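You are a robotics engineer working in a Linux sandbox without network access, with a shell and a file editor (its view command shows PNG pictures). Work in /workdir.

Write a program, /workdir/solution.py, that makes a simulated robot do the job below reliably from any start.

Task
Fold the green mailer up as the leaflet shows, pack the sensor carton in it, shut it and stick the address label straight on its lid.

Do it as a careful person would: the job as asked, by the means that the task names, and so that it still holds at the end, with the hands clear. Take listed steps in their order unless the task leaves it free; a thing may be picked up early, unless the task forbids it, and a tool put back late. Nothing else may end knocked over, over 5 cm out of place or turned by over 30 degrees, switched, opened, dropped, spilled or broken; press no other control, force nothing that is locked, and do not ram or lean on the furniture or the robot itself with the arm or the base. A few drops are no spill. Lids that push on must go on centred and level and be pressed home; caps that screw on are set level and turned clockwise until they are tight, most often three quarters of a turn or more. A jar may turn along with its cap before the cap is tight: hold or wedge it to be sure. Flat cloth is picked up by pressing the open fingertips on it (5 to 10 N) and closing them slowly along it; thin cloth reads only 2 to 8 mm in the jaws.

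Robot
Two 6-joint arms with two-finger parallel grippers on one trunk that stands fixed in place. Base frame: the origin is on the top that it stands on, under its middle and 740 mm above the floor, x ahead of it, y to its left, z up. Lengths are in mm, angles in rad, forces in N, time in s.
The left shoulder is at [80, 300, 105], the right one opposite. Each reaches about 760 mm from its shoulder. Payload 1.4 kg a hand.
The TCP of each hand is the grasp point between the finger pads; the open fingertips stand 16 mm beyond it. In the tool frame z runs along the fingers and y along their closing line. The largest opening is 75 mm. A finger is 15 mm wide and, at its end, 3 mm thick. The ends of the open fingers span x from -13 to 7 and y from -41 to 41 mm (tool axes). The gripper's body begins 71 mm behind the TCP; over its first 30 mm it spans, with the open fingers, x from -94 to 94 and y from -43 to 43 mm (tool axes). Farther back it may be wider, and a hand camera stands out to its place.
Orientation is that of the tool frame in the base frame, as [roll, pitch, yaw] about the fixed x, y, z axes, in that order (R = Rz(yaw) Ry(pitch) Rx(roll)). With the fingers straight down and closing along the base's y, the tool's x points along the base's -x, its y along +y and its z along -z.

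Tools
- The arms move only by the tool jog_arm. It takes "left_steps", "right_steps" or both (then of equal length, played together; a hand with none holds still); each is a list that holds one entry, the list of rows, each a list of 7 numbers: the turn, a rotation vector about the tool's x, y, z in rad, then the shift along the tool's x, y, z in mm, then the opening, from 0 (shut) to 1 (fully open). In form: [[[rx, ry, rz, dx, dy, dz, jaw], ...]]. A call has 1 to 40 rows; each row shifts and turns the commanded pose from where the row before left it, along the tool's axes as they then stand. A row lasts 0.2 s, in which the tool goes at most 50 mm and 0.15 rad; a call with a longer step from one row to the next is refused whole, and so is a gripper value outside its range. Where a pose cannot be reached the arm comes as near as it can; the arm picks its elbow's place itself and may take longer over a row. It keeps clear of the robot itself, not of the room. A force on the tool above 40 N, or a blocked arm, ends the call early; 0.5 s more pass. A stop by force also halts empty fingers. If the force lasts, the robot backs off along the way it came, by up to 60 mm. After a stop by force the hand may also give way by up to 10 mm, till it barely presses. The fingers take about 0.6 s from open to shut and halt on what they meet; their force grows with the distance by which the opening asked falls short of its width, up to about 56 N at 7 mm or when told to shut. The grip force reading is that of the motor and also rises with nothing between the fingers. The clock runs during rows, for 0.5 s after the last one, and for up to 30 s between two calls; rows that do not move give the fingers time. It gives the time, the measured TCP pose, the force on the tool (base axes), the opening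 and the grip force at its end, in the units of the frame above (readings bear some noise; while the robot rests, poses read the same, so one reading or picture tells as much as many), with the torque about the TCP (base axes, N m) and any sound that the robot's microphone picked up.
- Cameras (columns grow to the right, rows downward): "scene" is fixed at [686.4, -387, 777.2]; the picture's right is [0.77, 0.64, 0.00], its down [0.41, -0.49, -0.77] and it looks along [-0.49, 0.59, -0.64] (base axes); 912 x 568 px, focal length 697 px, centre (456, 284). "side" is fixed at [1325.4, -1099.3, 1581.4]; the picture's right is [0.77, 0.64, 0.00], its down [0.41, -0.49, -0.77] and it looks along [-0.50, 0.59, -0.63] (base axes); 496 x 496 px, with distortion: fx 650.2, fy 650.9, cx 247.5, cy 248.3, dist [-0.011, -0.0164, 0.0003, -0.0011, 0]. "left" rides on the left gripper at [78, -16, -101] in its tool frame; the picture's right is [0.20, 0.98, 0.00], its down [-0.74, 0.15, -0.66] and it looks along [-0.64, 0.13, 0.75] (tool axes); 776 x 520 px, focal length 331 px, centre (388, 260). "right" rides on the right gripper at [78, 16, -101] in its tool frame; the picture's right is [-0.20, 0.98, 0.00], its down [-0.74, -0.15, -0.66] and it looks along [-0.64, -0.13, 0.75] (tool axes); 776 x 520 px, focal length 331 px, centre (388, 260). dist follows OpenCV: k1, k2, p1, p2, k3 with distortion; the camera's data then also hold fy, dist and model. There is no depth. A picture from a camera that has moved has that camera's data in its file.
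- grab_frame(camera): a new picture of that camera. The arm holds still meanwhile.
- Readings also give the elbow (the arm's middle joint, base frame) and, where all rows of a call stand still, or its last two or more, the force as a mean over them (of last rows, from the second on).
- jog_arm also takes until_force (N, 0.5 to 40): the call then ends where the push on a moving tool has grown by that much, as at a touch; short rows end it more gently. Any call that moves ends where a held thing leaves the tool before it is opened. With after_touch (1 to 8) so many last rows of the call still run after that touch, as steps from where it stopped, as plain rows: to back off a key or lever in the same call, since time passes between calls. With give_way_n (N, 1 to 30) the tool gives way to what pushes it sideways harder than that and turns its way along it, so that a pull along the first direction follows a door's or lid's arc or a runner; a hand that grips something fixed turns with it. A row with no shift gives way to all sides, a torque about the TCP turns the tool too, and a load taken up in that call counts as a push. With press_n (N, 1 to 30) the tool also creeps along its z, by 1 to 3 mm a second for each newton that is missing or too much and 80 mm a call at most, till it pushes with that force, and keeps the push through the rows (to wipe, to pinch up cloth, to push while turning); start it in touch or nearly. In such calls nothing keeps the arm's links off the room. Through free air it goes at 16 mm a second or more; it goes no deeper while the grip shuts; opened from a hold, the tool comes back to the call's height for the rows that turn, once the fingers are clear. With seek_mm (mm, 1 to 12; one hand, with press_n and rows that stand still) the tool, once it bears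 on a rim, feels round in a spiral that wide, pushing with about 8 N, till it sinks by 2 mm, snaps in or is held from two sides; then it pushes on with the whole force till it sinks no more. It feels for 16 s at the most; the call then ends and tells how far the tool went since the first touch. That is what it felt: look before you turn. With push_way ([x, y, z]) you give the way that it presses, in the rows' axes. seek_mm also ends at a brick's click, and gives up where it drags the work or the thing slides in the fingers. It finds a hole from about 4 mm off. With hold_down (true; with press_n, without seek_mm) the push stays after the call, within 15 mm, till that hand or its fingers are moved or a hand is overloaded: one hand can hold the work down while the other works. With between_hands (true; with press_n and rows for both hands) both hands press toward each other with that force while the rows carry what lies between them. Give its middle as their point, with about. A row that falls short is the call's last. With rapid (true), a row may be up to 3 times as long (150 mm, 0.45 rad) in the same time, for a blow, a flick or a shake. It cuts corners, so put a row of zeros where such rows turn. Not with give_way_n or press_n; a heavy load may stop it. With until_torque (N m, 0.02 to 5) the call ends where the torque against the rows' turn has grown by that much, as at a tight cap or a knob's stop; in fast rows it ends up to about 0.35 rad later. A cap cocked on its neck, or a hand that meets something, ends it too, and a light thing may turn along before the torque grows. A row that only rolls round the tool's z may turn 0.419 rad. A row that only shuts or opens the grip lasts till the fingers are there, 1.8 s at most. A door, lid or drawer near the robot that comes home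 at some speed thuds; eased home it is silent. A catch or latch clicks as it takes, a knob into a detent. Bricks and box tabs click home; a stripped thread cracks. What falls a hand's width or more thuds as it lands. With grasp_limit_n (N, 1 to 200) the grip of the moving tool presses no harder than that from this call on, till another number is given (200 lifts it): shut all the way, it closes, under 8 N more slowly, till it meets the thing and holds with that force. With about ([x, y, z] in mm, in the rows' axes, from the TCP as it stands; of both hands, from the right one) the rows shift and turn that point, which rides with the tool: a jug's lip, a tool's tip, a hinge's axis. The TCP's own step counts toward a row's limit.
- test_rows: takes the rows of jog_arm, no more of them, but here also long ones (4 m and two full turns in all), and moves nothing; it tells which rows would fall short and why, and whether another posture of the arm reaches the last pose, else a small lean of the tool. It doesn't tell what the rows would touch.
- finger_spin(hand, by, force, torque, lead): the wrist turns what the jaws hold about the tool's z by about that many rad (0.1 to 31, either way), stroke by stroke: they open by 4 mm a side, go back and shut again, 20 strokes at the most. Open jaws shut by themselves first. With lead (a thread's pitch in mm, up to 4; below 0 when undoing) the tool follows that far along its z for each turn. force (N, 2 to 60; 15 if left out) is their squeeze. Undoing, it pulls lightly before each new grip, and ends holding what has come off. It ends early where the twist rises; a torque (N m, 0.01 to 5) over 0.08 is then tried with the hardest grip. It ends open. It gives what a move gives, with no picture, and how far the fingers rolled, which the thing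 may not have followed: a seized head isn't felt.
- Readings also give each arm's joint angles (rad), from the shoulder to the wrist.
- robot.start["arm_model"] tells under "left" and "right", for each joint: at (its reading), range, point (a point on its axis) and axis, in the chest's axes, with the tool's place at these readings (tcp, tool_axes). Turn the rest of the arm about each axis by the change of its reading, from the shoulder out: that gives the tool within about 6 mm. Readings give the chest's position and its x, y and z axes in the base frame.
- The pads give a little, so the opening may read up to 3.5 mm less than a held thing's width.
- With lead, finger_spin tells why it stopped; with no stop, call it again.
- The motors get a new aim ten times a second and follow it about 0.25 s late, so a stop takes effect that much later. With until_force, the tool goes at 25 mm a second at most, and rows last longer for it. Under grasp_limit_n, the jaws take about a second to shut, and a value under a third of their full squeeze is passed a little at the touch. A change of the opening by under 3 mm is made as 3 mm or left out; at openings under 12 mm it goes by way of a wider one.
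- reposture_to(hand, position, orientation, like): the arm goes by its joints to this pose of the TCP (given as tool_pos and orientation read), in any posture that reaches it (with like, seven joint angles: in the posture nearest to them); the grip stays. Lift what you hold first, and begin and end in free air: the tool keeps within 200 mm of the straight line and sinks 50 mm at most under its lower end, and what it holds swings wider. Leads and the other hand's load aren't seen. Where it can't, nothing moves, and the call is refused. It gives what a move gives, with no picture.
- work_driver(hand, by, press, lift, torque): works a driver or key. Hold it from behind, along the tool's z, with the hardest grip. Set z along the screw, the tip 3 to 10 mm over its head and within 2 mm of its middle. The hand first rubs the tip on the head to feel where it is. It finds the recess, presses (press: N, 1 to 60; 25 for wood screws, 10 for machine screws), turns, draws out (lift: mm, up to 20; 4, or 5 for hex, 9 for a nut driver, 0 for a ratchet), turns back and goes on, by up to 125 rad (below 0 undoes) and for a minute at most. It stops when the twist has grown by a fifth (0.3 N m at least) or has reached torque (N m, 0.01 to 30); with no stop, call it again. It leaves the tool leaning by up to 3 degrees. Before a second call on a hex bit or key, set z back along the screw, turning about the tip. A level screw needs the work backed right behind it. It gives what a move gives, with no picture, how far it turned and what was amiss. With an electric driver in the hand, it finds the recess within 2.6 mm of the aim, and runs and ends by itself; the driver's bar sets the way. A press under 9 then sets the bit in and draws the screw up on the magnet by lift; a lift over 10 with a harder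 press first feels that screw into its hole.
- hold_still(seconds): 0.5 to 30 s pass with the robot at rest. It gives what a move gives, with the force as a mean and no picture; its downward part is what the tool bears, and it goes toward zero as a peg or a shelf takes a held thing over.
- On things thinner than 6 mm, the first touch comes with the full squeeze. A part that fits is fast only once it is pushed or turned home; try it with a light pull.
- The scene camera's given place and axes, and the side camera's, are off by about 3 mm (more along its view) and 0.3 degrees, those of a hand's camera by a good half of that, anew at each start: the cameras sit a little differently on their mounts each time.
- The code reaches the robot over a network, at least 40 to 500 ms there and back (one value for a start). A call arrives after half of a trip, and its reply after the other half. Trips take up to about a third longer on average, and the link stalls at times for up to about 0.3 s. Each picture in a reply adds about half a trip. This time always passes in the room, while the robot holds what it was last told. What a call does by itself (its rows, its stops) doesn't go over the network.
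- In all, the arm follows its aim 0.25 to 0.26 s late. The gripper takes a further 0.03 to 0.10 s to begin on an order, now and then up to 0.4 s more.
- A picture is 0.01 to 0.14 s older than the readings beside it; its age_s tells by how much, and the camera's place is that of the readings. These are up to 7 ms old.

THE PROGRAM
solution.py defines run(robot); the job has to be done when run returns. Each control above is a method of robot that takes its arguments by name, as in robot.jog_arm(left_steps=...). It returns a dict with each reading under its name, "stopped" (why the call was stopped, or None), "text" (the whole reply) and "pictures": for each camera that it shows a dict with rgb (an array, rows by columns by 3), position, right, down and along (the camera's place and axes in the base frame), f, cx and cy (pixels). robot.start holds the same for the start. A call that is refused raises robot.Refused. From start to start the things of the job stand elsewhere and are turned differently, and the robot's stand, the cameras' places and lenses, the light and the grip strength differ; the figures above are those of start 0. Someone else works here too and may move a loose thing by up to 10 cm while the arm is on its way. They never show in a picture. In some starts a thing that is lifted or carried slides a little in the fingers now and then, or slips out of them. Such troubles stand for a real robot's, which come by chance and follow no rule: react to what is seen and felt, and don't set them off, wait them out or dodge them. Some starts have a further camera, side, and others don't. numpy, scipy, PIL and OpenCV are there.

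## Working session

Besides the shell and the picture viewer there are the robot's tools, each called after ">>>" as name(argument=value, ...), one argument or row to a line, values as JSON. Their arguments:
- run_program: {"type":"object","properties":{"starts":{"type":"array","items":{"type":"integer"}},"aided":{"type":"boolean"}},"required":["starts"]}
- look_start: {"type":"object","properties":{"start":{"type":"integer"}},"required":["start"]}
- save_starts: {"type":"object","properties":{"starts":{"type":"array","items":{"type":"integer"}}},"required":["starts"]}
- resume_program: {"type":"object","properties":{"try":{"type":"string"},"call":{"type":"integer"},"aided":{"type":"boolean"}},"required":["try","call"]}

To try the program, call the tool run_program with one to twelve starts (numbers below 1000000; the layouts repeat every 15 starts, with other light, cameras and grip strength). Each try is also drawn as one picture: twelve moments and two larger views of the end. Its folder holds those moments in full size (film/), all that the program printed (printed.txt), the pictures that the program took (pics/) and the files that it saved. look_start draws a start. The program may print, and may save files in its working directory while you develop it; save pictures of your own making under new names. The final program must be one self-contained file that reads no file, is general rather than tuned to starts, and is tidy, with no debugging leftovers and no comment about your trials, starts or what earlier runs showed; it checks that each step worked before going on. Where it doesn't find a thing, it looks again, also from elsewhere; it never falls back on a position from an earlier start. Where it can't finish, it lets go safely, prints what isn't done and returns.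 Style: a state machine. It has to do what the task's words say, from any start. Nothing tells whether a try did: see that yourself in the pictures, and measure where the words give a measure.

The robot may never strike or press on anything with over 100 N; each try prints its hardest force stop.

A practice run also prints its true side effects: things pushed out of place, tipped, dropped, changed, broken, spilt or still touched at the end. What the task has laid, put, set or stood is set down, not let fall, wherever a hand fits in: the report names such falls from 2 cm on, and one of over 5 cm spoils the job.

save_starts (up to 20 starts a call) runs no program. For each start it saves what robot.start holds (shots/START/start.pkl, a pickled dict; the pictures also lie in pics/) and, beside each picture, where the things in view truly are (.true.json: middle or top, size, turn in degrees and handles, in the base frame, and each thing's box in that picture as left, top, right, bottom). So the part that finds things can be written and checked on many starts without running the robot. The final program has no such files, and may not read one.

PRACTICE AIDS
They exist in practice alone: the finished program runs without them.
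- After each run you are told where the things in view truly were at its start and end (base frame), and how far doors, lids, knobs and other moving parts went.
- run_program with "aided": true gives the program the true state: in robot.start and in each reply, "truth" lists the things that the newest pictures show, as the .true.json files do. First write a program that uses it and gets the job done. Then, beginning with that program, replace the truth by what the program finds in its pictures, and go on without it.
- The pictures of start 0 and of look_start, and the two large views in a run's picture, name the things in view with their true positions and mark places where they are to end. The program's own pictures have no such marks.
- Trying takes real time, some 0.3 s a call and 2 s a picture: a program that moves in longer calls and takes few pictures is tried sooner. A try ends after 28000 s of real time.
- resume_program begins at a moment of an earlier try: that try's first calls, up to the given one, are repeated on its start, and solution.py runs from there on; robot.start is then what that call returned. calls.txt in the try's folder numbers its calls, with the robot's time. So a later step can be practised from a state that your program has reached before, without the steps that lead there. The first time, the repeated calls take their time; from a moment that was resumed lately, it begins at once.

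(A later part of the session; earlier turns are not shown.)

```bash
cd /workdir; cat src/d_fold.py
```

```text
from c_motion import *
from itertools import islice, product
from functools import lru_cache, partial


# ---------------------------------------------------------------- working the card

LID_BACK = 8  # degrees by which the lid is kept leaning back
GRIP = 48    # N
EAR_STAGES = (-25, 0, 35, 70, 105, 145)
KEEPS = 0.6  # share of a fold that stays after it has been held for some seconds


@lru_cache(maxsize=500)
def frames_at(x, y, yaw, *angles):
    return panel_frames(frame((x, y, 0), rot(Z, yaw)), dict(zip(CREASES, angles)))


class Folder(Cell):
    """Ways to lift, grip, drag and fold the mailer's panels."""

    def posed(self, folds=(), place=None):
        """The panels' frames with some creases, or the mailer's place, changed."""
        folds = dict(folds)
        return frames_at(*(self.tracker["base"] if place is None else place),
                         *(folds.get(name, self.tracker.angle(name)) for name in CREASES))

    def expect(self, folds=(), sigma=6.0, shift=3.0, place=None):
        """Tell the tracker what a move should have done."""
        for name, angle in dict(folds).items():
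            self.tracker.reset(name, angle, sigma)
        if place is not None:
            self.tracker["base"][:] = place
        self.tracker.loosen("base", [shift, shift, shift / 2])

    def look(self, *cameras):
        matches = [self.tracker.update(self.view(camera), 3) for camera in cameras]
        return {name: sum(match[name] for match in matches) for name in PANELS}

    def calibrate(self, hand, count):
        """Look at the mailer from several sides, so that the tracker learns the arm's errors."""
        random, obstacles = np.random.default_rng(0), Obstacles(self, hand, other=self.where(opposite(hand)))
        eye, gaze = vec(78, -16 if hand == LEFT else 16, -101), vec(-0.64, 0.13 if hand == LEFT else -0.13, 0.75)
        poses, used = [], [self.joints(hand)]
        for _ in range(1500):
            first, tilt, second = random.random(3) * (360, 50, 360)
            R = rot(Z, first) @ rot(Y, 180 + tilt) @ rot(Z, second)
            target = apply(self.tracker.base(), random.uniform((-60, -50, 0), (30, 50, 0)))
            pose = placed(target - R @ gaze * random.uniform(190, 290), R, eye)
            if (R @ gaze)[2] < -0.55 and len(poses) < 40:
                q = self.arms[hand].solve(pose)
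                if self.arms[hand].margin(q) > 0.15 and obstacles.room(q, 0) > 35:
                    poses.append((pose, q))
        for index in range(count if poses else 0):
            gaps = [min(np.linalg.norm((q - old) * (1, 1, 1, 1, 1, 0.6)) for old in used) for _, q in poses]
            pose, q = poses[np.argmax(gaps) if index else np.argmin(gaps)]
            used.append(q)
            self.travel(hand, pose)
            self.look(hand)

    def arrive(self, hand, steps):
        first = next(iter(steps))
        self.travel(hand, first.pose, first.gap)
        self.look(hand)

    def approach(self, what, steps_of, options):
        """Choose a plan for one hand, go to its first step and look from there."""
        hand, details = self.choose(what, steps_of, options)
        self.park(opposite(hand))
        self.arrive(hand, steps_of(*details))
        self.trace(what, hand, details)
        return hand, details

    # While one hand works, the other presses the mailer's base onto the table.

    def press_steps(self, spot, heading, pitch, roll, force=18):
        base = self.tracker.base()
        R, point = base[:3, :3] @ aimed(heading, pitch, roll), apply(base, (*spot, CARD + 3 * cos(pitch)))
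        down = placed(point, R, TIP)
        return [Step(frame(20 * Z - R[:, 2] * 25) @ down), Step(frame(4 * Z) @ down),
                *[Step(frame(-2 * Z) @ down, force=-2 * Z)] * 3, Step(down, force=-force * Z)]

    def press(self, hand, meanwhile):
        """Hold the base down, clear of the mailer as it will stand `meanwhile`."""
        side = 1 if hand == LEFT else -1

        def steps_of(*hold):
            above, *_, down = self.press_steps(*hold)
            return [above] + [Step(down.pose, frames=frames, touch=["base"]) for frames in meanwhile]

        options = [((turn - pitch) / 10 - u / 5, hand, ((u, -side * 40), side * (90 + turn), pitch, roll))
                   for u, turn, pitch, roll in product((5, 25), (-30, 0, 20, 40), (45, 60, 75), (0, 90, -90, 180))]
        _, hold = self.approach("hold the base down", steps_of, options)
        self.move(hand, self.press_steps(*hold)[:-1], 10)
        self.hold_down(hand, 17, 0)
        self.trace("holds", hand)
        self.expect(shift=2)

    def unpress(self, hand):
        pose = self.pose(hand)
        self.move(hand, [Step(pose), Step(frame(20 * Z - pose[:3, 2] * 25) @ pose)], 12)

    def slide(self, shift):
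        """Draw the flat blank along the table under a fingertip."""
        def steps_of(*hold):
            steps, pull = self.press_steps((-35, 0), *hold, 7), 4 * unit(shift) - 8 * Z
            return steps + [Step(frame(shift * t) @ steps[-1].pose, force=pull) for t in (0, 0.65, 1.3)]

        options = [(pitch / 10, hand, (heading, pitch, roll))
                   for hand, heading, pitch, roll in product(HANDS, (0, 90, -90), (90, 70, 50), (0, 180))]
        hand, details = self.approach("slide the blank", steps_of, options)
        self.move(hand, steps_of(*details), 10)
        self.trace("slid", hand)
        self.unpress(hand)
        self.expect(shift=5 + 0.25 * np.linalg.norm(shift), place=self.tracker["base"] + 0.9 * shift)
        self.look("scene", hand)

    # The front wall is first lifted where it juts over the table's edge: one fingertip presses behind
    # its crease, the other takes its cut edge, and the hand swings about the first.

    def pinch_steps(self, across, swing, flip):
        panel, frames = PANELS["front"], self.posed()
        outward, axis = (frames["base"][:3, :3] @ v for v in (panel.outward, panel.axis))
        R = attitude(-Z, flip * axis)
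        side = np.sign(R[:, 1] @ outward)
        edge = apply(frames["front"], (HALF_DEPTH + WALL, across, CARD / 2))
        behind = min(22.0, 68 - WALL * cos(self.tracker.angle("front")))
        press = apply(frames["base"], (HALF_DEPTH - behind, across, CARD))
        dip = min(0.0, edge[2] - 13.5)

        def step(height, gap, force, turned):
            inner = TIP - side * (gap / 2 + 1.5) * Y
            pose = placed(press - outward * 1.5 + height * Z, rot(axis, turned) @ R, inner)
            return Step(pose, gap, -force * Z, inner, axis * 3 * (turned - dip), frames, ["front"])

        return [step(40 + edge[2], 75, 0, dip), step(5, 75, 0, dip), step(-2, 75, 2, dip), step(0, 75, 18, dip)] + [
            step(0, 67 - 12 * t * t, 18 + 4 * t, dip + (swing - dip) * t) for t in np.linspace(0, 1, 8)] + [
            step(45, 75, 0, swing)]

    def overhang(self, across):
        return apply(self.tracker.base(), (HALF_DEPTH + WALL, across, 0))[0] - self.table_edge

    def pinch_up(self, places):
        options = [(swing / 2, hand, (across, swing, flip))
                   for swing, hand, across, flip in product((45, 38, 31, 24), HANDS, places, SIDES)]
        hand, details = self.approach("lift the front wall", self.pinch_steps, options)
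        steps = self.pinch_steps(*details)
        for step in steps[4:-1]:
            step.gap = 0
        self.move(hand, steps[:2], 20)
        self.trim(hand, steps[1], np.eye(3)[:2], 1)
        self.move(hand, steps[2:3] * 3 + steps[3:4], 6)
        self.trace("pressed", hand)
        self.move(hand, steps[4:5] * 3, 20, grasp_limit_n=9)
        self.trace("pinched", hand)
        self.move(hand, steps[5:-1], 10, turn=0.06)
        self.trace("swung", hand)
        self.wait(4)
        self.move(hand, [Step(steps[-2].pose, 75)], 20)
        self.move(hand, steps[-1:], 20)
        rest = self.tracker.angle("front")
        self.expect({"front": max(rest, 0.5 * rest + 0.8 * details[1])}, 10, 6)
        self.look("scene", hand)

    # A raised panel is gripped by its faces; the fingers may come steeper than it stands.

    def grip_step(self, name, grip, frames, gap=0.0, back=0.0, **load):
        spot, lean, flip = grip
        panel = PANELS[name]
        along, closing = panel.axis * sin(lean) - panel.outward * cos(lean), flip * Z
        R = np.array([cross(closing, along), closing, along]).T
        pose = frames[name] @ placed(vec(*spot, CARD / 2) + panel.outward * back, R, TIP)
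        return Step(pose, gap, frames=frames, touch=[name], **load)

    def grip_depth(self, name, grip):
        return PANELS[name].length - PANELS[name].outward @ (vec(*grip[0], 0) - PANELS[name].crease)

    def scoop_steps(self, name, grip, steep):
        """From clear of the panel's edge to open fingers that have bent it up toward the angle `steep`."""
        rest, depth = self.tracker.angle(name), self.grip_depth(name, grip)
        edge = vec(*grip[0], 0) + PANELS[name].outward * depth
        final = self.posed({name: steep})
        for angle, slack, back in [(rest, 14, depth + 12), (rest, 14, 0)] + [
                (rest + (steep - rest) * t, 6 + 4 * t, 0) for t in (0.25, 0.5, 0.75, 1)]:
            frames = self.posed({name: angle})
            gap = max(13.0, depth * np.tan(np.radians(steep - angle)) + CARD / cos(steep - angle) + slack)
            step = self.grip_step(name, grip, final, gap, back)
            shift = apply(frames[name], edge) - apply(final[name], edge)
            step.pose[:3, 3] += shift + final[name][:3, 2] * (gap - CARD - slack) / 2
            step.frames = frames
            yield step

    def scoop(self, hand, name, grip, steep):
        steps = list(self.scoop_steps(name, grip, steep))
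        self.move(hand, steps[:2], 12)
        self.trace("around", hand)
        if steep - self.tracker.angle(name) > 5:
            self.move(hand, steps[2:], 5)
        self.set_gap(hand, 0, grasp_limit_n=GRIP)
        self.trace("gripped", hand)
        if not 1 < self.gap(hand) < 6:
            self.move(hand, steps[1::-1], 12)
            self.expect({name: self.tracker.angle(name)}, 10, 12)
            raise Failed("the fingers missed a panel")
        self.expect({name: steep}, 3, 4)

    def let_go(self, hand, name, grip):
        self.draw_off(hand, 24, (self.grip_depth(name, grip) + 16) / cos(grip[1]))

    def drag_way(self, goal):
        """Places that lead the mailer to the goal, turning it clockwise, clear of the other things."""
        start = self.tracker["base"].copy()
        outline = apply(inv(self.tracker.base()), np.vstack([apply(T, PANELS[name].cloud[::4])
                                                             for name, T in self.posed({"front": 90}).items()]))
        things = cKDTree(np.vstack([*self.things.values(), BALL * 55])[:, :2])
        turn = goal[2] - start[2]
        count = int(max(abs(turn) / 14, np.linalg.norm(goal[:2] - start[:2]) / 30)) + 1
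        way = [start]
        for left in range(count, 0, -1):
            plain = way[-1] + (goal - way[-1]) / left
            turned = (outline @ rot(Z, plain[2]).T)[:, :2]

            def cost(place):
                room = things.query(turned + place[:2], distance_upper_bound=60)[0].min()
                return (np.linalg.norm(place - plain) + 4 * max(0, 30 - room)
                        + 4 * max(0, place[0] + turned[:, 0].mean() - self.table_edge + 35))

            way.append(min(plain + cuboid(range(-30, 31, 10), range(-30, 31, 10), [0]), key=cost)
                       if left > 1 else goal)
        return way

    def front_grips(self, depth):
        return [((HALF_DEPTH + WALL - depth, v), lean, flip)
                for v, lean, flip in product((0, -30, 30, -55, 55), range(-40, 41, 10), SIDES)]

    def drag(self, goal):
        """Grip the front wall and take the mailer toward the goal, as far as one grip allows."""
        way, rest = self.drag_way(goal), self.tracker.angle("front")
        upright = max(rest, 88)
        stages = [self.posed({"front": upright}, place) for place in way]
        settled = max(rest, 0.52 * upright)

        def leaving(grip, end):
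            for back in (0, 0, 38):
                step = self.grip_step("front", grip, stages[end], 24 + 0.6 * (upright - settled), back)
                step.pose[:3, 3] -= stages[end]["front"][:3, 2] * (step.gap - 20) / 2
                yield step

        def steps_of(grip, steep, end):
            yield from islice(self.scoop_steps("front", grip, steep), 2)
            yield from leaving(grip, end)
            yield from (self.grip_step("front", grip, frames) for frames in stages[end::-2])

        options = [(3 * end - extra / 8, hand, (grip, rest + extra, end)) for end, extra, hand, grip
                   in product(range(len(way) - 1, 0, -2), (0, 20, 34, 47), HANDS, self.front_grips(22))
                   if rest + extra <= max(rest, 85)]
        hand, (grip, steep, end) = self.approach("drag the mailer", steps_of, options)
        self.scoop(hand, "front", grip, steep)
        raising = [self.posed({"front": angle}) for angle in np.linspace(steep, upright, 4)[1:]]
        self.move(hand, [self.grip_step("front", grip, frames, force=-Z) for frames in raising + stages[1:end + 1]], 16)
        self.trim(hand, self.grip_step("front", grip, stages[end]), np.eye(3)[:2], 1)
        self.trace("dragged %d of %d" % (end, len(way) - 1), hand)
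        self.move(hand, list(leaving(grip, end)))
        self.expect({"front": settled}, 6, 8, way[end])
        self.look("scene", hand)

    def take(self, hand, place):
        """Grip the front wall, bring the mailer to a place and hold it down there."""
        rest, side = self.tracker.angle("front"), 1 if hand == RIGHT else -1
        start = self.tracker["base"].copy()
        stages = [self.posed({"front": 89}, start + (place - start) * t) for t in np.linspace(0, 1, 5)]

        def steps_of(grip):
            return [*islice(self.scoop_steps("front", grip, rest), 2),
                    *(self.grip_step("front", grip, frames) for frames in stages[::2])]

        options = [(lean + v / 2, hand, (((HALF_DEPTH + WALL - 17, side * v), side * lean, -side),))
                   for lean, v in product((30, 37, 44), (38, 46))]
        self.release()
        _, (grip,) = self.approach("take the mailer", steps_of, options)
        self.scoop(hand, "front", grip, rest)
        self.move(hand, [self.grip_step("front", grip, frames, force=-Z) for frames in stages], 16)
        self.trim(hand, self.grip_step("front", grip, stages[-1]), np.eye(3)[:2], 1)
        self.hold_down(hand, 16, 24)
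        self.expect({"front": 89}, 3, 6, place)
        self.trace("holds", hand)
        self.look("scene")

    def fold_front(self, top):
        rest = self.tracker.angle("front")
        settled = max(rest, KEEPS * top)

        def sweep(grip, angles):
            return [self.grip_step("front", grip, self.posed({"front": angle}), force=-4 * Z) for angle in angles]

        def steps_of(grip, steep):
            yield from islice(self.scoop_steps("front", grip, steep), 2)
            yield from sweep(grip, (100, top))

        options = [(-extra / 8, hand, (grip, rest + extra))
                   for extra, hand, grip in product((0, 12, 24), HANDS, self.front_grips(28))]
        hand, (grip, steep) = self.approach("fold the front wall", steps_of, options)
        self.scoop(hand, "front", grip, steep)
        self.move(hand, sweep(grip, np.linspace(steep, top, 8)[1:]))
        self.trace("over", hand)
        self.wait(9)
        self.move(hand, sweep(grip, np.linspace(top, settled, 6)[1:]))
        self.expect({"front": settled}, 4, 6)
        self.let_go(hand, "front", grip)
        self.look("scene", hand)

    # The back wall is folded by a wing of the lid: up to plumb while the other hand holds the base,
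    # then over it while the hand itself pushes the crease onto the table.

    def back_step(self, wing, grip, back, bend, push=0.0, moment=0.0):
        """`push` (N) is downward, `moment` (N mm) is the one that the back wall's crease resists with."""
        frames = self.posed({"back": back, "lid": -LID_BACK * min(1, back / 60), wing: bend})
        forward = (moment / WALL + push * cos(back)) / max(sin(back), 0.5)
        step = self.grip_step(wing, grip, frames, force=forward * frames["base"][:3, 0] - push * Z)
        step.point = apply(inv(step.pose), apply(frames["lid"], (-115, wing[1] * 30, 0)))
        step.touch += ["lid"]
        return step

    def wing_grips(self, leans):
        return [(hand, ("wing", s), ((-180, s * 103), lean * s, flip))
                for (hand, s), lean, flip in product(((LEFT, -1), (RIGHT, 1)), leans, SIDES)]

    def raise_back(self, top):
        rest = self.tracker.angle("back")

        def raising(wing, grip, bend, last, count):
            return [self.back_step(wing, grip, rest + (top - rest) * t, bend + (last - bend) * t)
                    for t in np.linspace(0, 1, count)]

        def steps_of(wing, grip, bend, last):
            return [*islice(self.scoop_steps(wing, grip, bend), 2), *raising(wing, grip, bend, last, 4),
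                    self.back_step(wing, grip, KEEPS * top, last)]

        options = [(-(bend + last) / 4, hand, (wing, grip, bend, last)) for (hand, wing, grip), bend, last
                   in product(self.wing_grips((-30, -15, 0, 15, 30)), (15, 25, 35, 45), (0, 15, 30)) if last <= bend]
        hand, (wing, grip, bend, last) = self.approach_held(
            "raise the back wall", steps_of, options, lambda s: [(10, 0), (10, -45 * s), (30, -45 * s)])
        self.scoop(hand, wing, grip, bend)
        self.move(hand, raising(wing, grip, bend, last, 10)[1:])
        self.trace("up", hand)
        self.wait(6)
        self.move(hand, [self.back_step(wing, grip, back, last) for back in np.linspace(top, KEEPS * top, 5)[1:]])
        self.expect({"back": KEEPS * top, "lid": 0, wing: last}, 6, 3)
        self.let_go(hand, wing, grip)
        self.expect({wing: max(0, 0.5 * bend - 8)}, 6, 1)
        self.look("scene", hand)

    def fold_back(self, top, seconds):
        """The other hand holds the mailer until the wall is plumb."""
        rest, (holder,) = self.tracker.angle("back"), self.holding
        hand, plumb = opposite(holder), min(top, 85)

        def steps_of(wing, grip, bend, last):
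            return [*islice(self.scoop_steps(wing, grip, bend), 2), self.back_step(wing, grip, plumb, bend),
                    self.back_step(wing, grip, top, last)]

        options = [(-(bend - last) / 4, hand, (wing, grip, bend + self.tracker.angle(wing), last))
                   for (by, wing, grip), bend, last
                   in product(self.wing_grips((-60, -45, -30, -15, 15, 30, 45, 60)), (0, 12, 24), (0, -12)) if by == hand]
        holding, self.holding = self.holding, {} if top > 100 else self.holding
        try:
            _, (wing, grip, bend, last) = self.choose("fold the back wall", steps_of, options)
        finally:
            self.holding = holding
        self.arrive(hand, steps_of(wing, grip, bend, last))
        self.scoop(hand, wing, grip, bend)

        def swing(start, end, push, moments):
            self.move(hand, [self.back_step(wing, grip, back, np.interp(back, (plumb, 150), (bend, last)),
                                            push, moment) for back, moment in np.linspace((start, moments[0]), (end, moments[1]), 7)[1:]])

        swing(rest, plumb, 0, (80, 180))
        self.trace("plumb", hand)
        if top > 100:
            self.move(hand, [self.back_step(wing, grip, plumb, bend, 12, 180)])
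            self.expect({"back": plumb, "lid": -LID_BACK, wing: bend}, 6, 2)
            self.release()
            self.park(holder)
            self.trace("alone", hand)
            swing(plumb, top, 12, (200, 330))
            self.trace("over", hand)
            self.wait(seconds)
            swing(top, 92, 10, (250, 40))
        self.move(hand, [self.back_step(wing, grip, 92, 0, 0, 80)])
        self.trim(hand, self.back_step(wing, grip, 92, 0))
        self.trace("returned", hand)
        self.expect({"back": 85, "lid": 0, wing: 0}, 6, 6)
        self.let_go(hand, wing, grip)
        self.look("scene", hand)

    # An ear is swept round by the shut fingers.

    def touching(self, name, spot, R, frames):
        """The pose at which the shut fingers just touch the outside of a panel, their tip by `spot`."""
        pose = placed(apply(frames[name], (*spot, 0)), R, TIP)
        fingers = np.vstack([part.cloud for part in self.arms[LEFT].hand_parts(0)[:2]])
        local = apply(inv(frames[name]) @ pose, fingers)
        depth = local[PANELS[name].depth_inside(local[:, :2]) > -2, 2].max()
        return frame(-frames[name][:3, 2] * depth) @ pose

    def ear_steps(self, name, top, aims, height, count=5):
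        """`aims` are the fingers' heading (from straight inward to the back), pitch and roll at EAR_STAGES."""
        panel, rest = PANELS[name], self.tracker.angle(name)
        side, spot = name[1], (np.sign(panel.corners[0, 0]) * (HALF_DEPTH + height), name[1] * 127)
        steps = []
        for angle in [rest - 25, *np.linspace(rest, top, count)]:
            heading, pitch, roll = (np.interp(angle, EAR_STAGES, values) for values in aims)
            R = self.tracker.base()[:3, :3] @ aimed(-side * (90 + heading), pitch, side * roll)
            frames = self.posed({name: angle})
            push = max(0, panel.stiffness * min(angle - rest, 0.42 * angle + 7) / 38)
            steps.append(Step(self.touching(name, spot, R, frames), force=push * frames[name][:3, 2],
                              frames=self.posed({name: max(angle, rest)}), touch=[name]))
        pose = steps[0].pose
        return [Step(frame(-pose[:3, 2] * 35) @ pose)] + steps

    def fold_ear(self, name, top):
        hand, rest = RIGHT if name[1] > 0 else LEFT, self.tracker.angle(name)
        if name[0] == "back ear":
            aims = [(vec(10, 35, 60, 78, 82, 92) + turn, vec(45, 38, 43, 44, 42, 36) + tilt,
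                     vec(-60, -85, -120, -145, -158, -180) + roll)
                    for turn, tilt, roll in product((0, -10, -20), (0, -5, 6), (0, -12, 12))]
        else:
            aims = [np.outer(aim, np.ones(6)) for aim in product((10, -5, -20), (35, 50, 65), (0, 90, -90, 180))]
        options = [(-height / 2, hand, (top, aim, height)) for aim, height in product(aims, (14, 20, 26))]
        hand, details = self.approach("fold an ear", partial(self.ear_steps, name), options)
        steps = self.ear_steps(name, *details, 12)
        self.move(hand, steps, 12)
        self.trace("swept", hand)
        self.trim(hand, steps[-1])
        self.trace("trimmed", hand)
        self.wait(7)
        self.expect({name: max(rest, 0.57 * top)}, 6, 2)
        self.tracker.loosen(name[0][:-4], 7 if name[0] == 'back ear' else 1)
        self.move(hand, self.ear_steps(name, *details)[::-1], 15)
        self.look("scene", hand)

    # A side flap lies flat. Tipping the mailer onto it by the front wall starts its crease.

    def tipped(self, side, angle):
        base = self.tracker.base() @ turn_about(vec(0, side * HALF_WIDTH, 0), X, -side * angle)
        angles = {name: self.tracker.angle(name) for name in CREASES}
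        return panel_frames(base, {**angles, "front": 88, ("outer", side): max(angle, angles["outer", side])})

    def tip_over(self, side, top):
        rest = self.tracker.angle("front")

        def tipping(grip, angles):
            for angle in angles:
                frames = self.tipped(side, angle)
                step = self.grip_step("front", grip, frames, force=-5 * Z * min(1, angle / 15))
                step.point = apply(inv(step.pose), apply(frames["outer", side], (50, side * 135, 0)))
                yield step

        def steps_of(grip):
            return [*islice(self.scoop_steps("front", grip, rest), 2), *tipping(grip, (0, top / 2, top))]

        options = [(side * grip[0][1] / 8, hand, (grip,)) for hand, grip in product(HANDS, self.front_grips(26))]
        hand, (grip,) = self.approach("tip the mailer", steps_of, options)
        self.scoop(hand, "front", grip, rest)
        self.move(hand, list(tipping(grip, np.linspace(0, top, 7))))
        self.trace("tipped", hand)
        self.wait(5)
        self.move(hand, list(tipping(grip, np.linspace(top, 0, 7))))
        self.trace("down", hand)
        self.expect({"front": 85, ("outer", side): 0.5 * top}, 7, 8)
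        self.let_go(hand, "front", grip)
        self.look("scene", hand)

    # The side is rolled up by the open hand: the upper fingertip leads the inner wall up, over and down
    # into the mailer, the lower one comes to bear on the outer wall, and shutting clicks the tabs home.

    def roll_step(self, side, hold, outer, curl, reach, pitch, gap, push):
        """The upper fingertip is on the inner wall, `reach` from its crease, and pushes it with `push` N."""
        along, first, last, flip = hold
        lean = np.interp(outer + curl, (45, 125), (first, last))
        frames = self.posed({("outer", side): outer, ("top", side): curl, ("inner", side): curl, "lid": -LID_BACK})
        fingers = vec(0, -side * cos(pitch), -sin(pitch)) * cos(lean) - X * sin(lean)
        closing = flip * vec(0, -side * sin(pitch), cos(pitch))
        R = self.tracker.base()[:3, :3] @ np.array([cross(closing, fingers), closing, fingers]).T
        upper = TIP + flip * Y * (gap / 2 + np.interp(curl, (20, 60), (3, 0)))
        wall = frames["inner", side]
        pose = placed(apply(wall, (along, side * (153 + reach), -7 * sin(lean))), R, upper)
        touch = [(name, side) for name in ("outer", "top", "inner")]
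        return Step(pose, gap, push * wall[:3, 2], upper, frames=frames, touch=touch)

    def roll_steps(self, side, hold, low):
        rest = self.tracker.angle(("outer", side))
        stages = [(rest, 0, 42, low, 14, 0), (max(rest, 45), 3, 40, low, 20, 1.5), (68, 8, 38, low, 45, 2),
                  (90, 14, 37, low + 4, 66, 3), (90, 30, 36, 48, 66, 4), (90, 45, 36, 58, 56, 4),
                  (90, 60, 34, 70, 42, 3), (90, 72, 32, 82, 30, 1.5), (90, 82, 30, 90, 19, 0)]
        steps = [self.roll_step(side, hold, *stage) for stage in stages]
        under = frame(-9 * Z) @ steps[0].pose
        away = frame(self.tracker.base()[:3, 1] * side * 34) @ under
        return [Step(away, 14), Step(under, 14, touch=steps[0].touch)] + steps

    def roll_side(self, side):
        hand = RIGHT if side > 0 else LEFT
        options = [(-abs(last - first) / 8 - low / 6, hand, ((along, first, last, flip), low))
                   for (along, last), first, flip, low
                   in product(((32, 12), (26, 20), (19, 30)), (-10, 0, 10, 20), SIDES, (25, 35, 45))]
        hand, details = self.approach("roll up a side", partial(self.roll_steps, side), options)
        steps = self.roll_steps(side, *details)
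        for i, step in enumerate(steps):
            self.move(hand, [step], 8)
            self.trace("roll %d" % i, hand)
            if i in (1, 4, 7, 9): self.view(hand)
        self.set_gap(hand, 0, grasp_limit_n=GRIP)
        self.trace("shut", hand)
        self.view(hand)
        self.expect({("outer", side): 90, ("top", side): 90, ("inner", side): 90}, 2, 3)
        pose = self.pose(hand)
        self.move(hand, [Step(pose, 24)] * 2 + [Step(frame(-pose[:3, 2] * 55) @ pose, 24)])
        self.look("scene", hand)
```

```bash
cd /workdir; cat src/b_vision.py
```

```text
from a_geom import *


# ---------------------------------------------------------------- pictures

MAST = [(vec(0, 0, 0), 900 * Z, 24), (vec(0, 0, 0), 60 * Z, 52)]


class View:
    """A picture with the readings that belong to it."""

    def __init__(self, camera, picture, readings):
        self.camera, self.readings, self.rgb = camera, readings, picture["rgb"]
        self.f, self.centre = picture["f"], vec(picture["cx"], picture["cy"]) - 0.5
        self.given = frame(picture["position"],
                           orthonormal(np.column_stack([picture[k] for k in ("right", "down", "along")])))
        self.pose = self.given
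        self.smooth = cv2.GaussianBlur(self.rgb.astype(np.float32), (0, 0), 0.8)
        r, g, b = np.moveaxis(self.smooth, 2, 0)
        self.excess = np.minimum(g - r, 4 * (g - b) + 0.4 * g)
        self.green = self.excess / (g + r + 20)
        self.hidden = np.zeros(self.green.shape, np.uint8)

    def project(self, points):
        local = apply(inv(self.pose), points)
        return self.centre + self.f * local[..., :2] / np.maximum(local[..., 2:], 1e-3)

    def rays(self, pixels):
        flat = (np.asarray(pixels, float) - self.centre) / self.f
        return np.concatenate([flat, np.ones(flat.shape[:-1] + (1,))], -1) @ self.pose[:3, :3].T

    def on_level(self, pixels, height):
        rays = self.rays(pixels)
        return self.pose[:3, 3] + rays * ((height - self.pose[2, 3]) / rays[..., 2:])

    def inside(self, pixels, border=3):
        size = vec(*self.green.shape[::-1])
        return ((pixels > border) & (pixels < size - 1 - border)).all(-1)

    def sample(self, image, pixels):
        return map_coordinates(image, [pixels[..., 1], pixels[..., 0]], order=1, mode="nearest")

    def free(self, pixels):
        return self.inside(pixels) & (self.sample(self.hidden, pixels) == 0)

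    def hide(self, hulls):
        """Mark what the given convex bodies cover."""
        self.hidden[:] = 0
        for hull in hulls:
            depth = apply(inv(self.pose), hull)[:, 2] - 12
            near, far = hull[depth <= 0], hull[depth > 0]
            if not len(far):
                continue
            share = (depth[depth > 0][:, None] / (depth[depth > 0][:, None] - depth[depth <= 0]))[..., None]
            cuts = (far[:, None] * (1 - share) + near * share).reshape(-1, 3)
            pixels = np.clip(self.project(np.vstack([far, cuts])), -2e4, 2e4).astype(np.int32)
            cv2.fillConvexPoly(self.hidden, cv2.convexHull(pixels), 255)
        self.hidden = cv2.dilate(self.hidden, np.ones((7, 7), np.uint8))

    def from_above(self, xs, ys, height, image):
        """`image` laid out on a level plane (rows by x, columns by y), and where that is really seen."""
        grid = np.stack([*np.meshgrid(xs, ys, indexing="ij"), np.full((len(xs), len(ys)), height)], -1)
        pixels = self.project(grid).astype(np.float32)
        return cv2.remap(image, pixels[..., 0], pixels[..., 1], cv2.INTER_LINEAR), self.free(pixels)

    def green_ends(self, pixels, normals, reach):
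        """How far along each normal the green ends, nearest first; nan where it doesn't within reach."""
        steps = np.arange(-np.ceil(reach.max()) - 4, np.ceil(reach.max()) + 4.1, 1.0)
        line = pixels[:, None] + normals[:, None] * steps[:, None]
        excess, green, free = self.sample(self.excess, line), self.sample(self.green, line), self.free(line)
        fall = excess[:, 1:-3] - excess[:, 3:-1]
        before, peak, after = fall[:, :-2], fall[:, 1:-1], fall[:, 2:]
        within = green[:, :-6]
        beyond = np.minimum(np.minimum(green[:, 4:-2], green[:, 5:-1]), green[:, 6:])
        good = ((peak >= before) & (peak > after) & (peak > 0.2 * excess[:, :-6]) & (within > 0.05)
                & (beyond < 0.5 * within) & free[:, :-6] & free[:, 6:])
        where = steps[3:-3] + 0.5 * (before - after) / np.minimum(before - 2 * peak + after, -1e-6)
        distance = np.where(good & (np.abs(where) < reach[:, None]), np.abs(where), np.inf)
        nearest = distance.argmin(1)[:, None]
        return np.where(np.isfinite(distance.min(1)), np.take_along_axis(where, nearest, 1)[:, 0], np.nan)


def find_table_edge(view):
    """How far ahead the table ends: the strongest change of colour along a line across the robot's front."""
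    xs, ys = np.arange(250, 600, 2.0), np.arange(-450, 650, 5.0)
    colours, seen = view.from_above(xs, ys, 0, np.log(view.smooth + 15))
    seen &= view.from_above(xs, ys, 0, view.green)[0] < 0.04
    scores = np.zeros(len(xs))
    for i in range(10, len(xs) - 10):
        usable = seen[i - 10:i + 11].all(0)
        if usable.sum() > 25:
            scores[i] = min(np.linalg.norm(np.median(colours[i - k, usable] - colours[i + k, usable], 0))
                            for k in (2, 5, 10))
    return xs[np.flatnonzero(scores > 0.6 * scores.max())[0]] + 2, scores.max()


def read_pose(readings, hand):
    return frame(readings[hand + "_tool_pos"],
                 Rotation.from_euler("xyz", readings[hand + "_orientation"]).as_matrix())


def read_joints(readings, hand):
    return np.array(readings[hand + "_joint angles"])[JOINTS]


class Tracker:
    """One Gaussian estimate of the arms' and cameras' errors and of the mailer's place and folds.

    Each picture updates it by fitting the cut edges of the mailer's panels to where the green ends.
    """

    def __init__(self, arms):
        self.arms, self.slots, mean, spread = arms, {}, [], []

        def add(name, sigmas, values=0.0):
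            self.slots[name] = slice(len(mean), len(mean) + len(sigmas))
            mean.extend(np.broadcast_to(values, len(sigmas)))
            spread.extend(sigmas)

        for hand in HANDS:
            add((hand, "zero"), [0.012, 0.012, 0.012, 0.04, 0.04, 0.04])
            add((hand, "flex"), [1e-6, 0.002, 0.002, 0.006, 0.006, 1e-6], [0, 0.001, 0.001, 0.012, 0.012, 0])
            add((hand, "stand"), [5, 5, 2.5])
            add((hand, "mount"), [1.0, 1.0, 1.3, 0.003, 0.003, 0.003])
        add(("scene", "mount"), [4, 4, 7, 0.007, 0.007, 0.007])
        add("jitter", [1e-3] * 6)
        add("base", [30, 30, 10])
        for name in CREASES:
            add(name, [0.2])
        self.x, self.P = np.array(mean, float), np.diag(np.square(spread))

    def __getitem__(self, name):
        return self.x[self.slots[name]]

    def reset(self, name, value, sigma):
        slot = self.slots[name]
        self.x[slot] = value
        self.P[slot, :] = self.P[:, slot] = 0
        self.P[slot, slot] = np.diag(np.broadcast_to(np.square(sigma), len(self[name])))

    def loosen(self, name, sigma):
        slot = self.slots[name]
        self.P[slot, slot] += np.diag(np.broadcast_to(np.square(sigma), len(self[name])))

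    def sigma(self, name):
        return np.sqrt(np.diag(self.P)[self.slots[name]])

    def angle(self, name):
        return self[name][0]

    def base(self):
        x, y, yaw = self["base"]
        return frame((x, y, 0), rot(Z, yaw))

    def frames(self):
        return panel_frames(self.base(), {name: self.angle(name) for name in CREASES})

    def joint_errors(self, hand, q):
        return self[hand, "zero"] + self[hand, "flex"] * self.arms[hand].weight_torques(q)

    def true_joints(self, readings, hand):
        q = self.arms[hand].solve(read_pose(readings, hand))
        q = read_joints(readings, hand) if q is None else q
        return q + self.joint_errors(hand, q)

    def true_pose(self, readings, hand):
        return frame(self[hand, "stand"]) @ self.arms[hand].pose(self.true_joints(readings, hand))

    def true_chain(self, hand, q):
        """Like Arm.chain, but where the arm truly is at joint readings q."""
        tool, points, axes = self.arms[hand].chain(q + self.joint_errors(hand, q))
        return frame(self[hand, "stand"]) @ tool, points + self[hand, "stand"], axes

    def joints_for(self, hand, T):
        """The joint readings at which the tool truly has pose T; None if there are none."""
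        q = self.arms[hand].solve(frame(-self[hand, "stand"]) @ T)
        q = None if q is None else q - self.joint_errors(hand, q)
        return q if self.arms[hand].margin(q) > 0 else None

    def locate(self, view):
        """Set the view's camera pose; give how it moves (shift, turn about the origin) with the state."""
        twists = np.zeros((6, len(self.x)))
        camera, pose = view.camera, view.given
        if camera in HANDS:
            q = self.true_joints(view.readings, camera)
            tool, points, axes = self.arms[camera].chain(q)
            pose = frame(self[camera, "stand"]) @ tool @ inv(read_pose(view.readings, camera)) @ pose
            joints = np.vstack([np.cross(points, axes).T, axes.T])
            twists[:, self.slots[camera, "zero"]] = joints
            twists[:, self.slots[camera, "flex"]] = joints * self.arms[camera].weight_torques(q)
            twists[:3, self.slots[camera, "stand"]] = np.eye(3)
        for name in ((camera, "mount"), "jitter"):
            pose = pose @ frame(self[name][:3], rotv(self[name][3:]))
            R = pose[:3, :3]
            twists[:, self.slots[name]] = np.block([[R, np.cross(pose[:3, 3], R.T).T], [np.zeros((3, 3)), R]])
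        view.pose = pose
        return twists

    def hide_robot(self, view):
        hulls = []
        capsules = list(MAST)
        for hand, arm in self.arms.items():
            tool, points, _ = arm.chain(self.true_joints(view.readings, hand))
            stand = self[hand, "stand"]
            parts, links = arm.hand_parts(view.readings[hand + "_finger_gap"]), arm.links(points + stand)
            if hand == view.camera:
                parts, links = parts[:5], links[:2]
            hulls += [apply(tool, part.corners) + stand for part in parts]
            capsules += links
        view.hide(hulls + [np.vstack([a + BALL * r, b + BALL * r]) for a, b, r in capsules])

    def edges(self, view, twists):
        """The cut edges that should show: pixels, outward normals, slopes by the state, panel names."""
        frames, eye = self.frames(), view.pose[:3, 3]
        spots, alongs, outs, beyonds, owners = [], [], [], [], []
        for i, (name, panel) in enumerate(PANELS.items()):
            T = frames[name]
            face = CARD if apply(inv(T), eye)[2] > CARD / 2 else 0.0
            spots.append(apply(T, panel.spots + face * Z))
            beyonds.append(apply(T, panel.spots + (CARD - face) * Z))
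            outs.append(panel.normals @ T[:3, :3].T)
            alongs.append(np.cross(panel.normals, Z) @ T[:3, :3].T)
            owners.append(np.full(len(panel.spots), i))
        spots, alongs, outs, beyonds, owners = map(np.concatenate, (spots, alongs, outs, beyonds, owners))
        pixels = view.project(spots)
        tangents = view.project(spots + alongs * 0.1) - pixels
        normals = tangents[:, ::-1] * (1, -1) / (np.linalg.norm(tangents, axis=1)[:, None] + 1e-9)
        spread = ((view.project(spots + outs * 0.1) - pixels) * normals).sum(1) * 10
        normals *= np.where(spread < 0, -1, 1)[:, None]
        cut_width = ((view.project(beyonds) - pixels) * normals).sum(1)
        local = apply(inv(view.pose), spots)
        keep = view.free(pixels) & (local[:, 2] > 25) & (np.abs(spread) > 0.15 * view.f / local[:, 2])
        for offset in (-3, 0, 5, 2):
            hits = panels_hit(frames, eye, eye + view.rays(pixels + offset * normals) * local[:, 2:])
            others = np.array([np.where(owners == i, np.inf, t) for i, t in enumerate(hits.values())]).min(0)
            keep &= others > 1 + (4 if offset > 0 else -1) / local[:, 2].clip(1)
        keep &= np.isinf(others) | (cut_width > 1.5)
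        spots, pixels, normals, local, owners = (a[keep] for a in (spots, pixels, normals, local, owners))
        pull = np.c_[normals, -(normals * local[:, :2]).sum(1) / local[:, 2]] * view.f / local[:, 2:]
        pull = pull @ view.pose[:3, :3].T
        wrench = np.c_[pull, np.cross(spots, pull)]
        slopes = -wrench @ twists

        def turning(point, axis):
            return np.radians(wrench @ np.r_[np.cross(point, axis), axis])

        slopes[:, self.slots["base"]] = np.c_[pull[:, :2], turning(frames["base"][:3, 3], Z)]
        names = list(PANELS)
        for i, name in enumerate(names):
            while name != "base":
                T, panel = frames[name], PANELS[name]
                slopes[owners == i, self.slots[name].start] = turning(
                    apply(T, panel.crease), T[:3, :3] @ panel.axis)[owners == i]
                name = panel.parent
        return pixels, normals, slopes, owners

    def fit(self, view, prior):
        """Pull the state onto the edges in the view; give the information gained and the edges' misses."""
        stiffness = np.linalg.inv(self.P)
        for share in (1, 1, 0.7, 0.5, 0.35, 0.25, 0.15, 0.1, 0.05, 0, 0, 0):
            pixels, normals, slopes, owners = self.edges(view, self.locate(view))
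            if not len(pixels):
                return stiffness, np.zeros(0), owners
            reach = np.clip(share * 2.5 * np.sqrt(((slopes @ self.P) * slopes).sum(1)), 0, 70) + 3.5
            misses = view.green_ends(pixels, normals, reach)
            found = np.isfinite(misses)
            miss = np.nan_to_num(misses)
            weights = found / (1 + (miss / (reach / 3.5)) ** 2) / (1.5 ** 2 + (reach / 6) ** 2)
            information = stiffness + slopes.T @ (slopes * weights[:, None])
            self.x += np.linalg.solve(information, slopes.T @ (weights * miss) - stiffness @ (self.x - prior))
        return information, misses, owners

    def update(self, view, tries=1):
        """Take a view in. Gives, for each panel, how many edge spots matched and how many should have."""
        self.reset("jitter", 0, [0.5, 0.5, 0.5, 0.002, 0.002, 0.002] if view.camera in HANDS
                   else [0.3, 0.3, 0.3, 0.0003, 0.0003, 0.0003])
        prior, random, results = self.x.copy(), np.random.default_rng(0), []
        self.locate(view)
        self.hide_robot(view)
        for attempt in range(tries):
            self.x = prior + (attempt > 0) * np.linalg.cholesky(self.P) @ random.standard_normal(len(prior))
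            information, misses, owners = self.fit(view, prior)
            matched = np.abs(np.nan_to_num(misses, nan=9)) < 1.8
            score = matched.sum() - 0.5 * (~matched).sum() - (self.x - prior) @ np.linalg.solve(self.P, self.x - prior)
            results.append((score, self.x, information, matched, owners))
            if matched.size and matched.mean() > 0.9:
                break
        _, self.x, information, matched, owners = max(results, key=lambda result: result[0])
        if matched.sum() >= 20 and matched.mean() > 0.6:
            P = np.linalg.inv(information)
            self.P = (P + P.T) / 2
        else:
            self.x, matched = prior, matched & False
        self.locate(view)
        return {name: vec(matched[owners == i].sum(), (owners == i).sum()) for i, name in enumerate(PANELS)}

    def search_blank(self, view):
        """Find the flat blank anywhere on the table; give the share of it that is seen green."""
        self.locate(view)
        self.hide_robot(view)
        cell, half = 5.0, 60
        xs, ys = np.arange(-250, 800, cell), np.arange(-700, 900, cell)
        green, seen = view.from_above(xs, ys, CARD, view.green)
        evidence = np.where(seen, np.where(green > 0.06, 1, -0.6), 0).astype(np.float32)
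        best = (-np.inf,)
        for yaw in range(0, 360, 3):
            shape = np.zeros((2 * half + 1, 2 * half + 1), np.float32)
            for panel in PANELS.values():
                corners = (panel.corners @ rot(Z, yaw)[:2, :2].T / cell + half)[:, ::-1]
                cv2.fillConvexPoly(shape, np.round(corners * 16).astype(np.int32), 1, shift=4)
            scores = cv2.matchTemplate(evidence, shape, cv2.TM_CCORR) / shape.sum()
            i, j = np.unravel_index(scores.argmax(), scores.shape)
            best = max(best, (scores[i, j], xs[i + half], ys[j + half], (yaw + 180) % 360 - 180))
        self.reset("base", best[1:], [8, 8, 3])
        return best[0]
```

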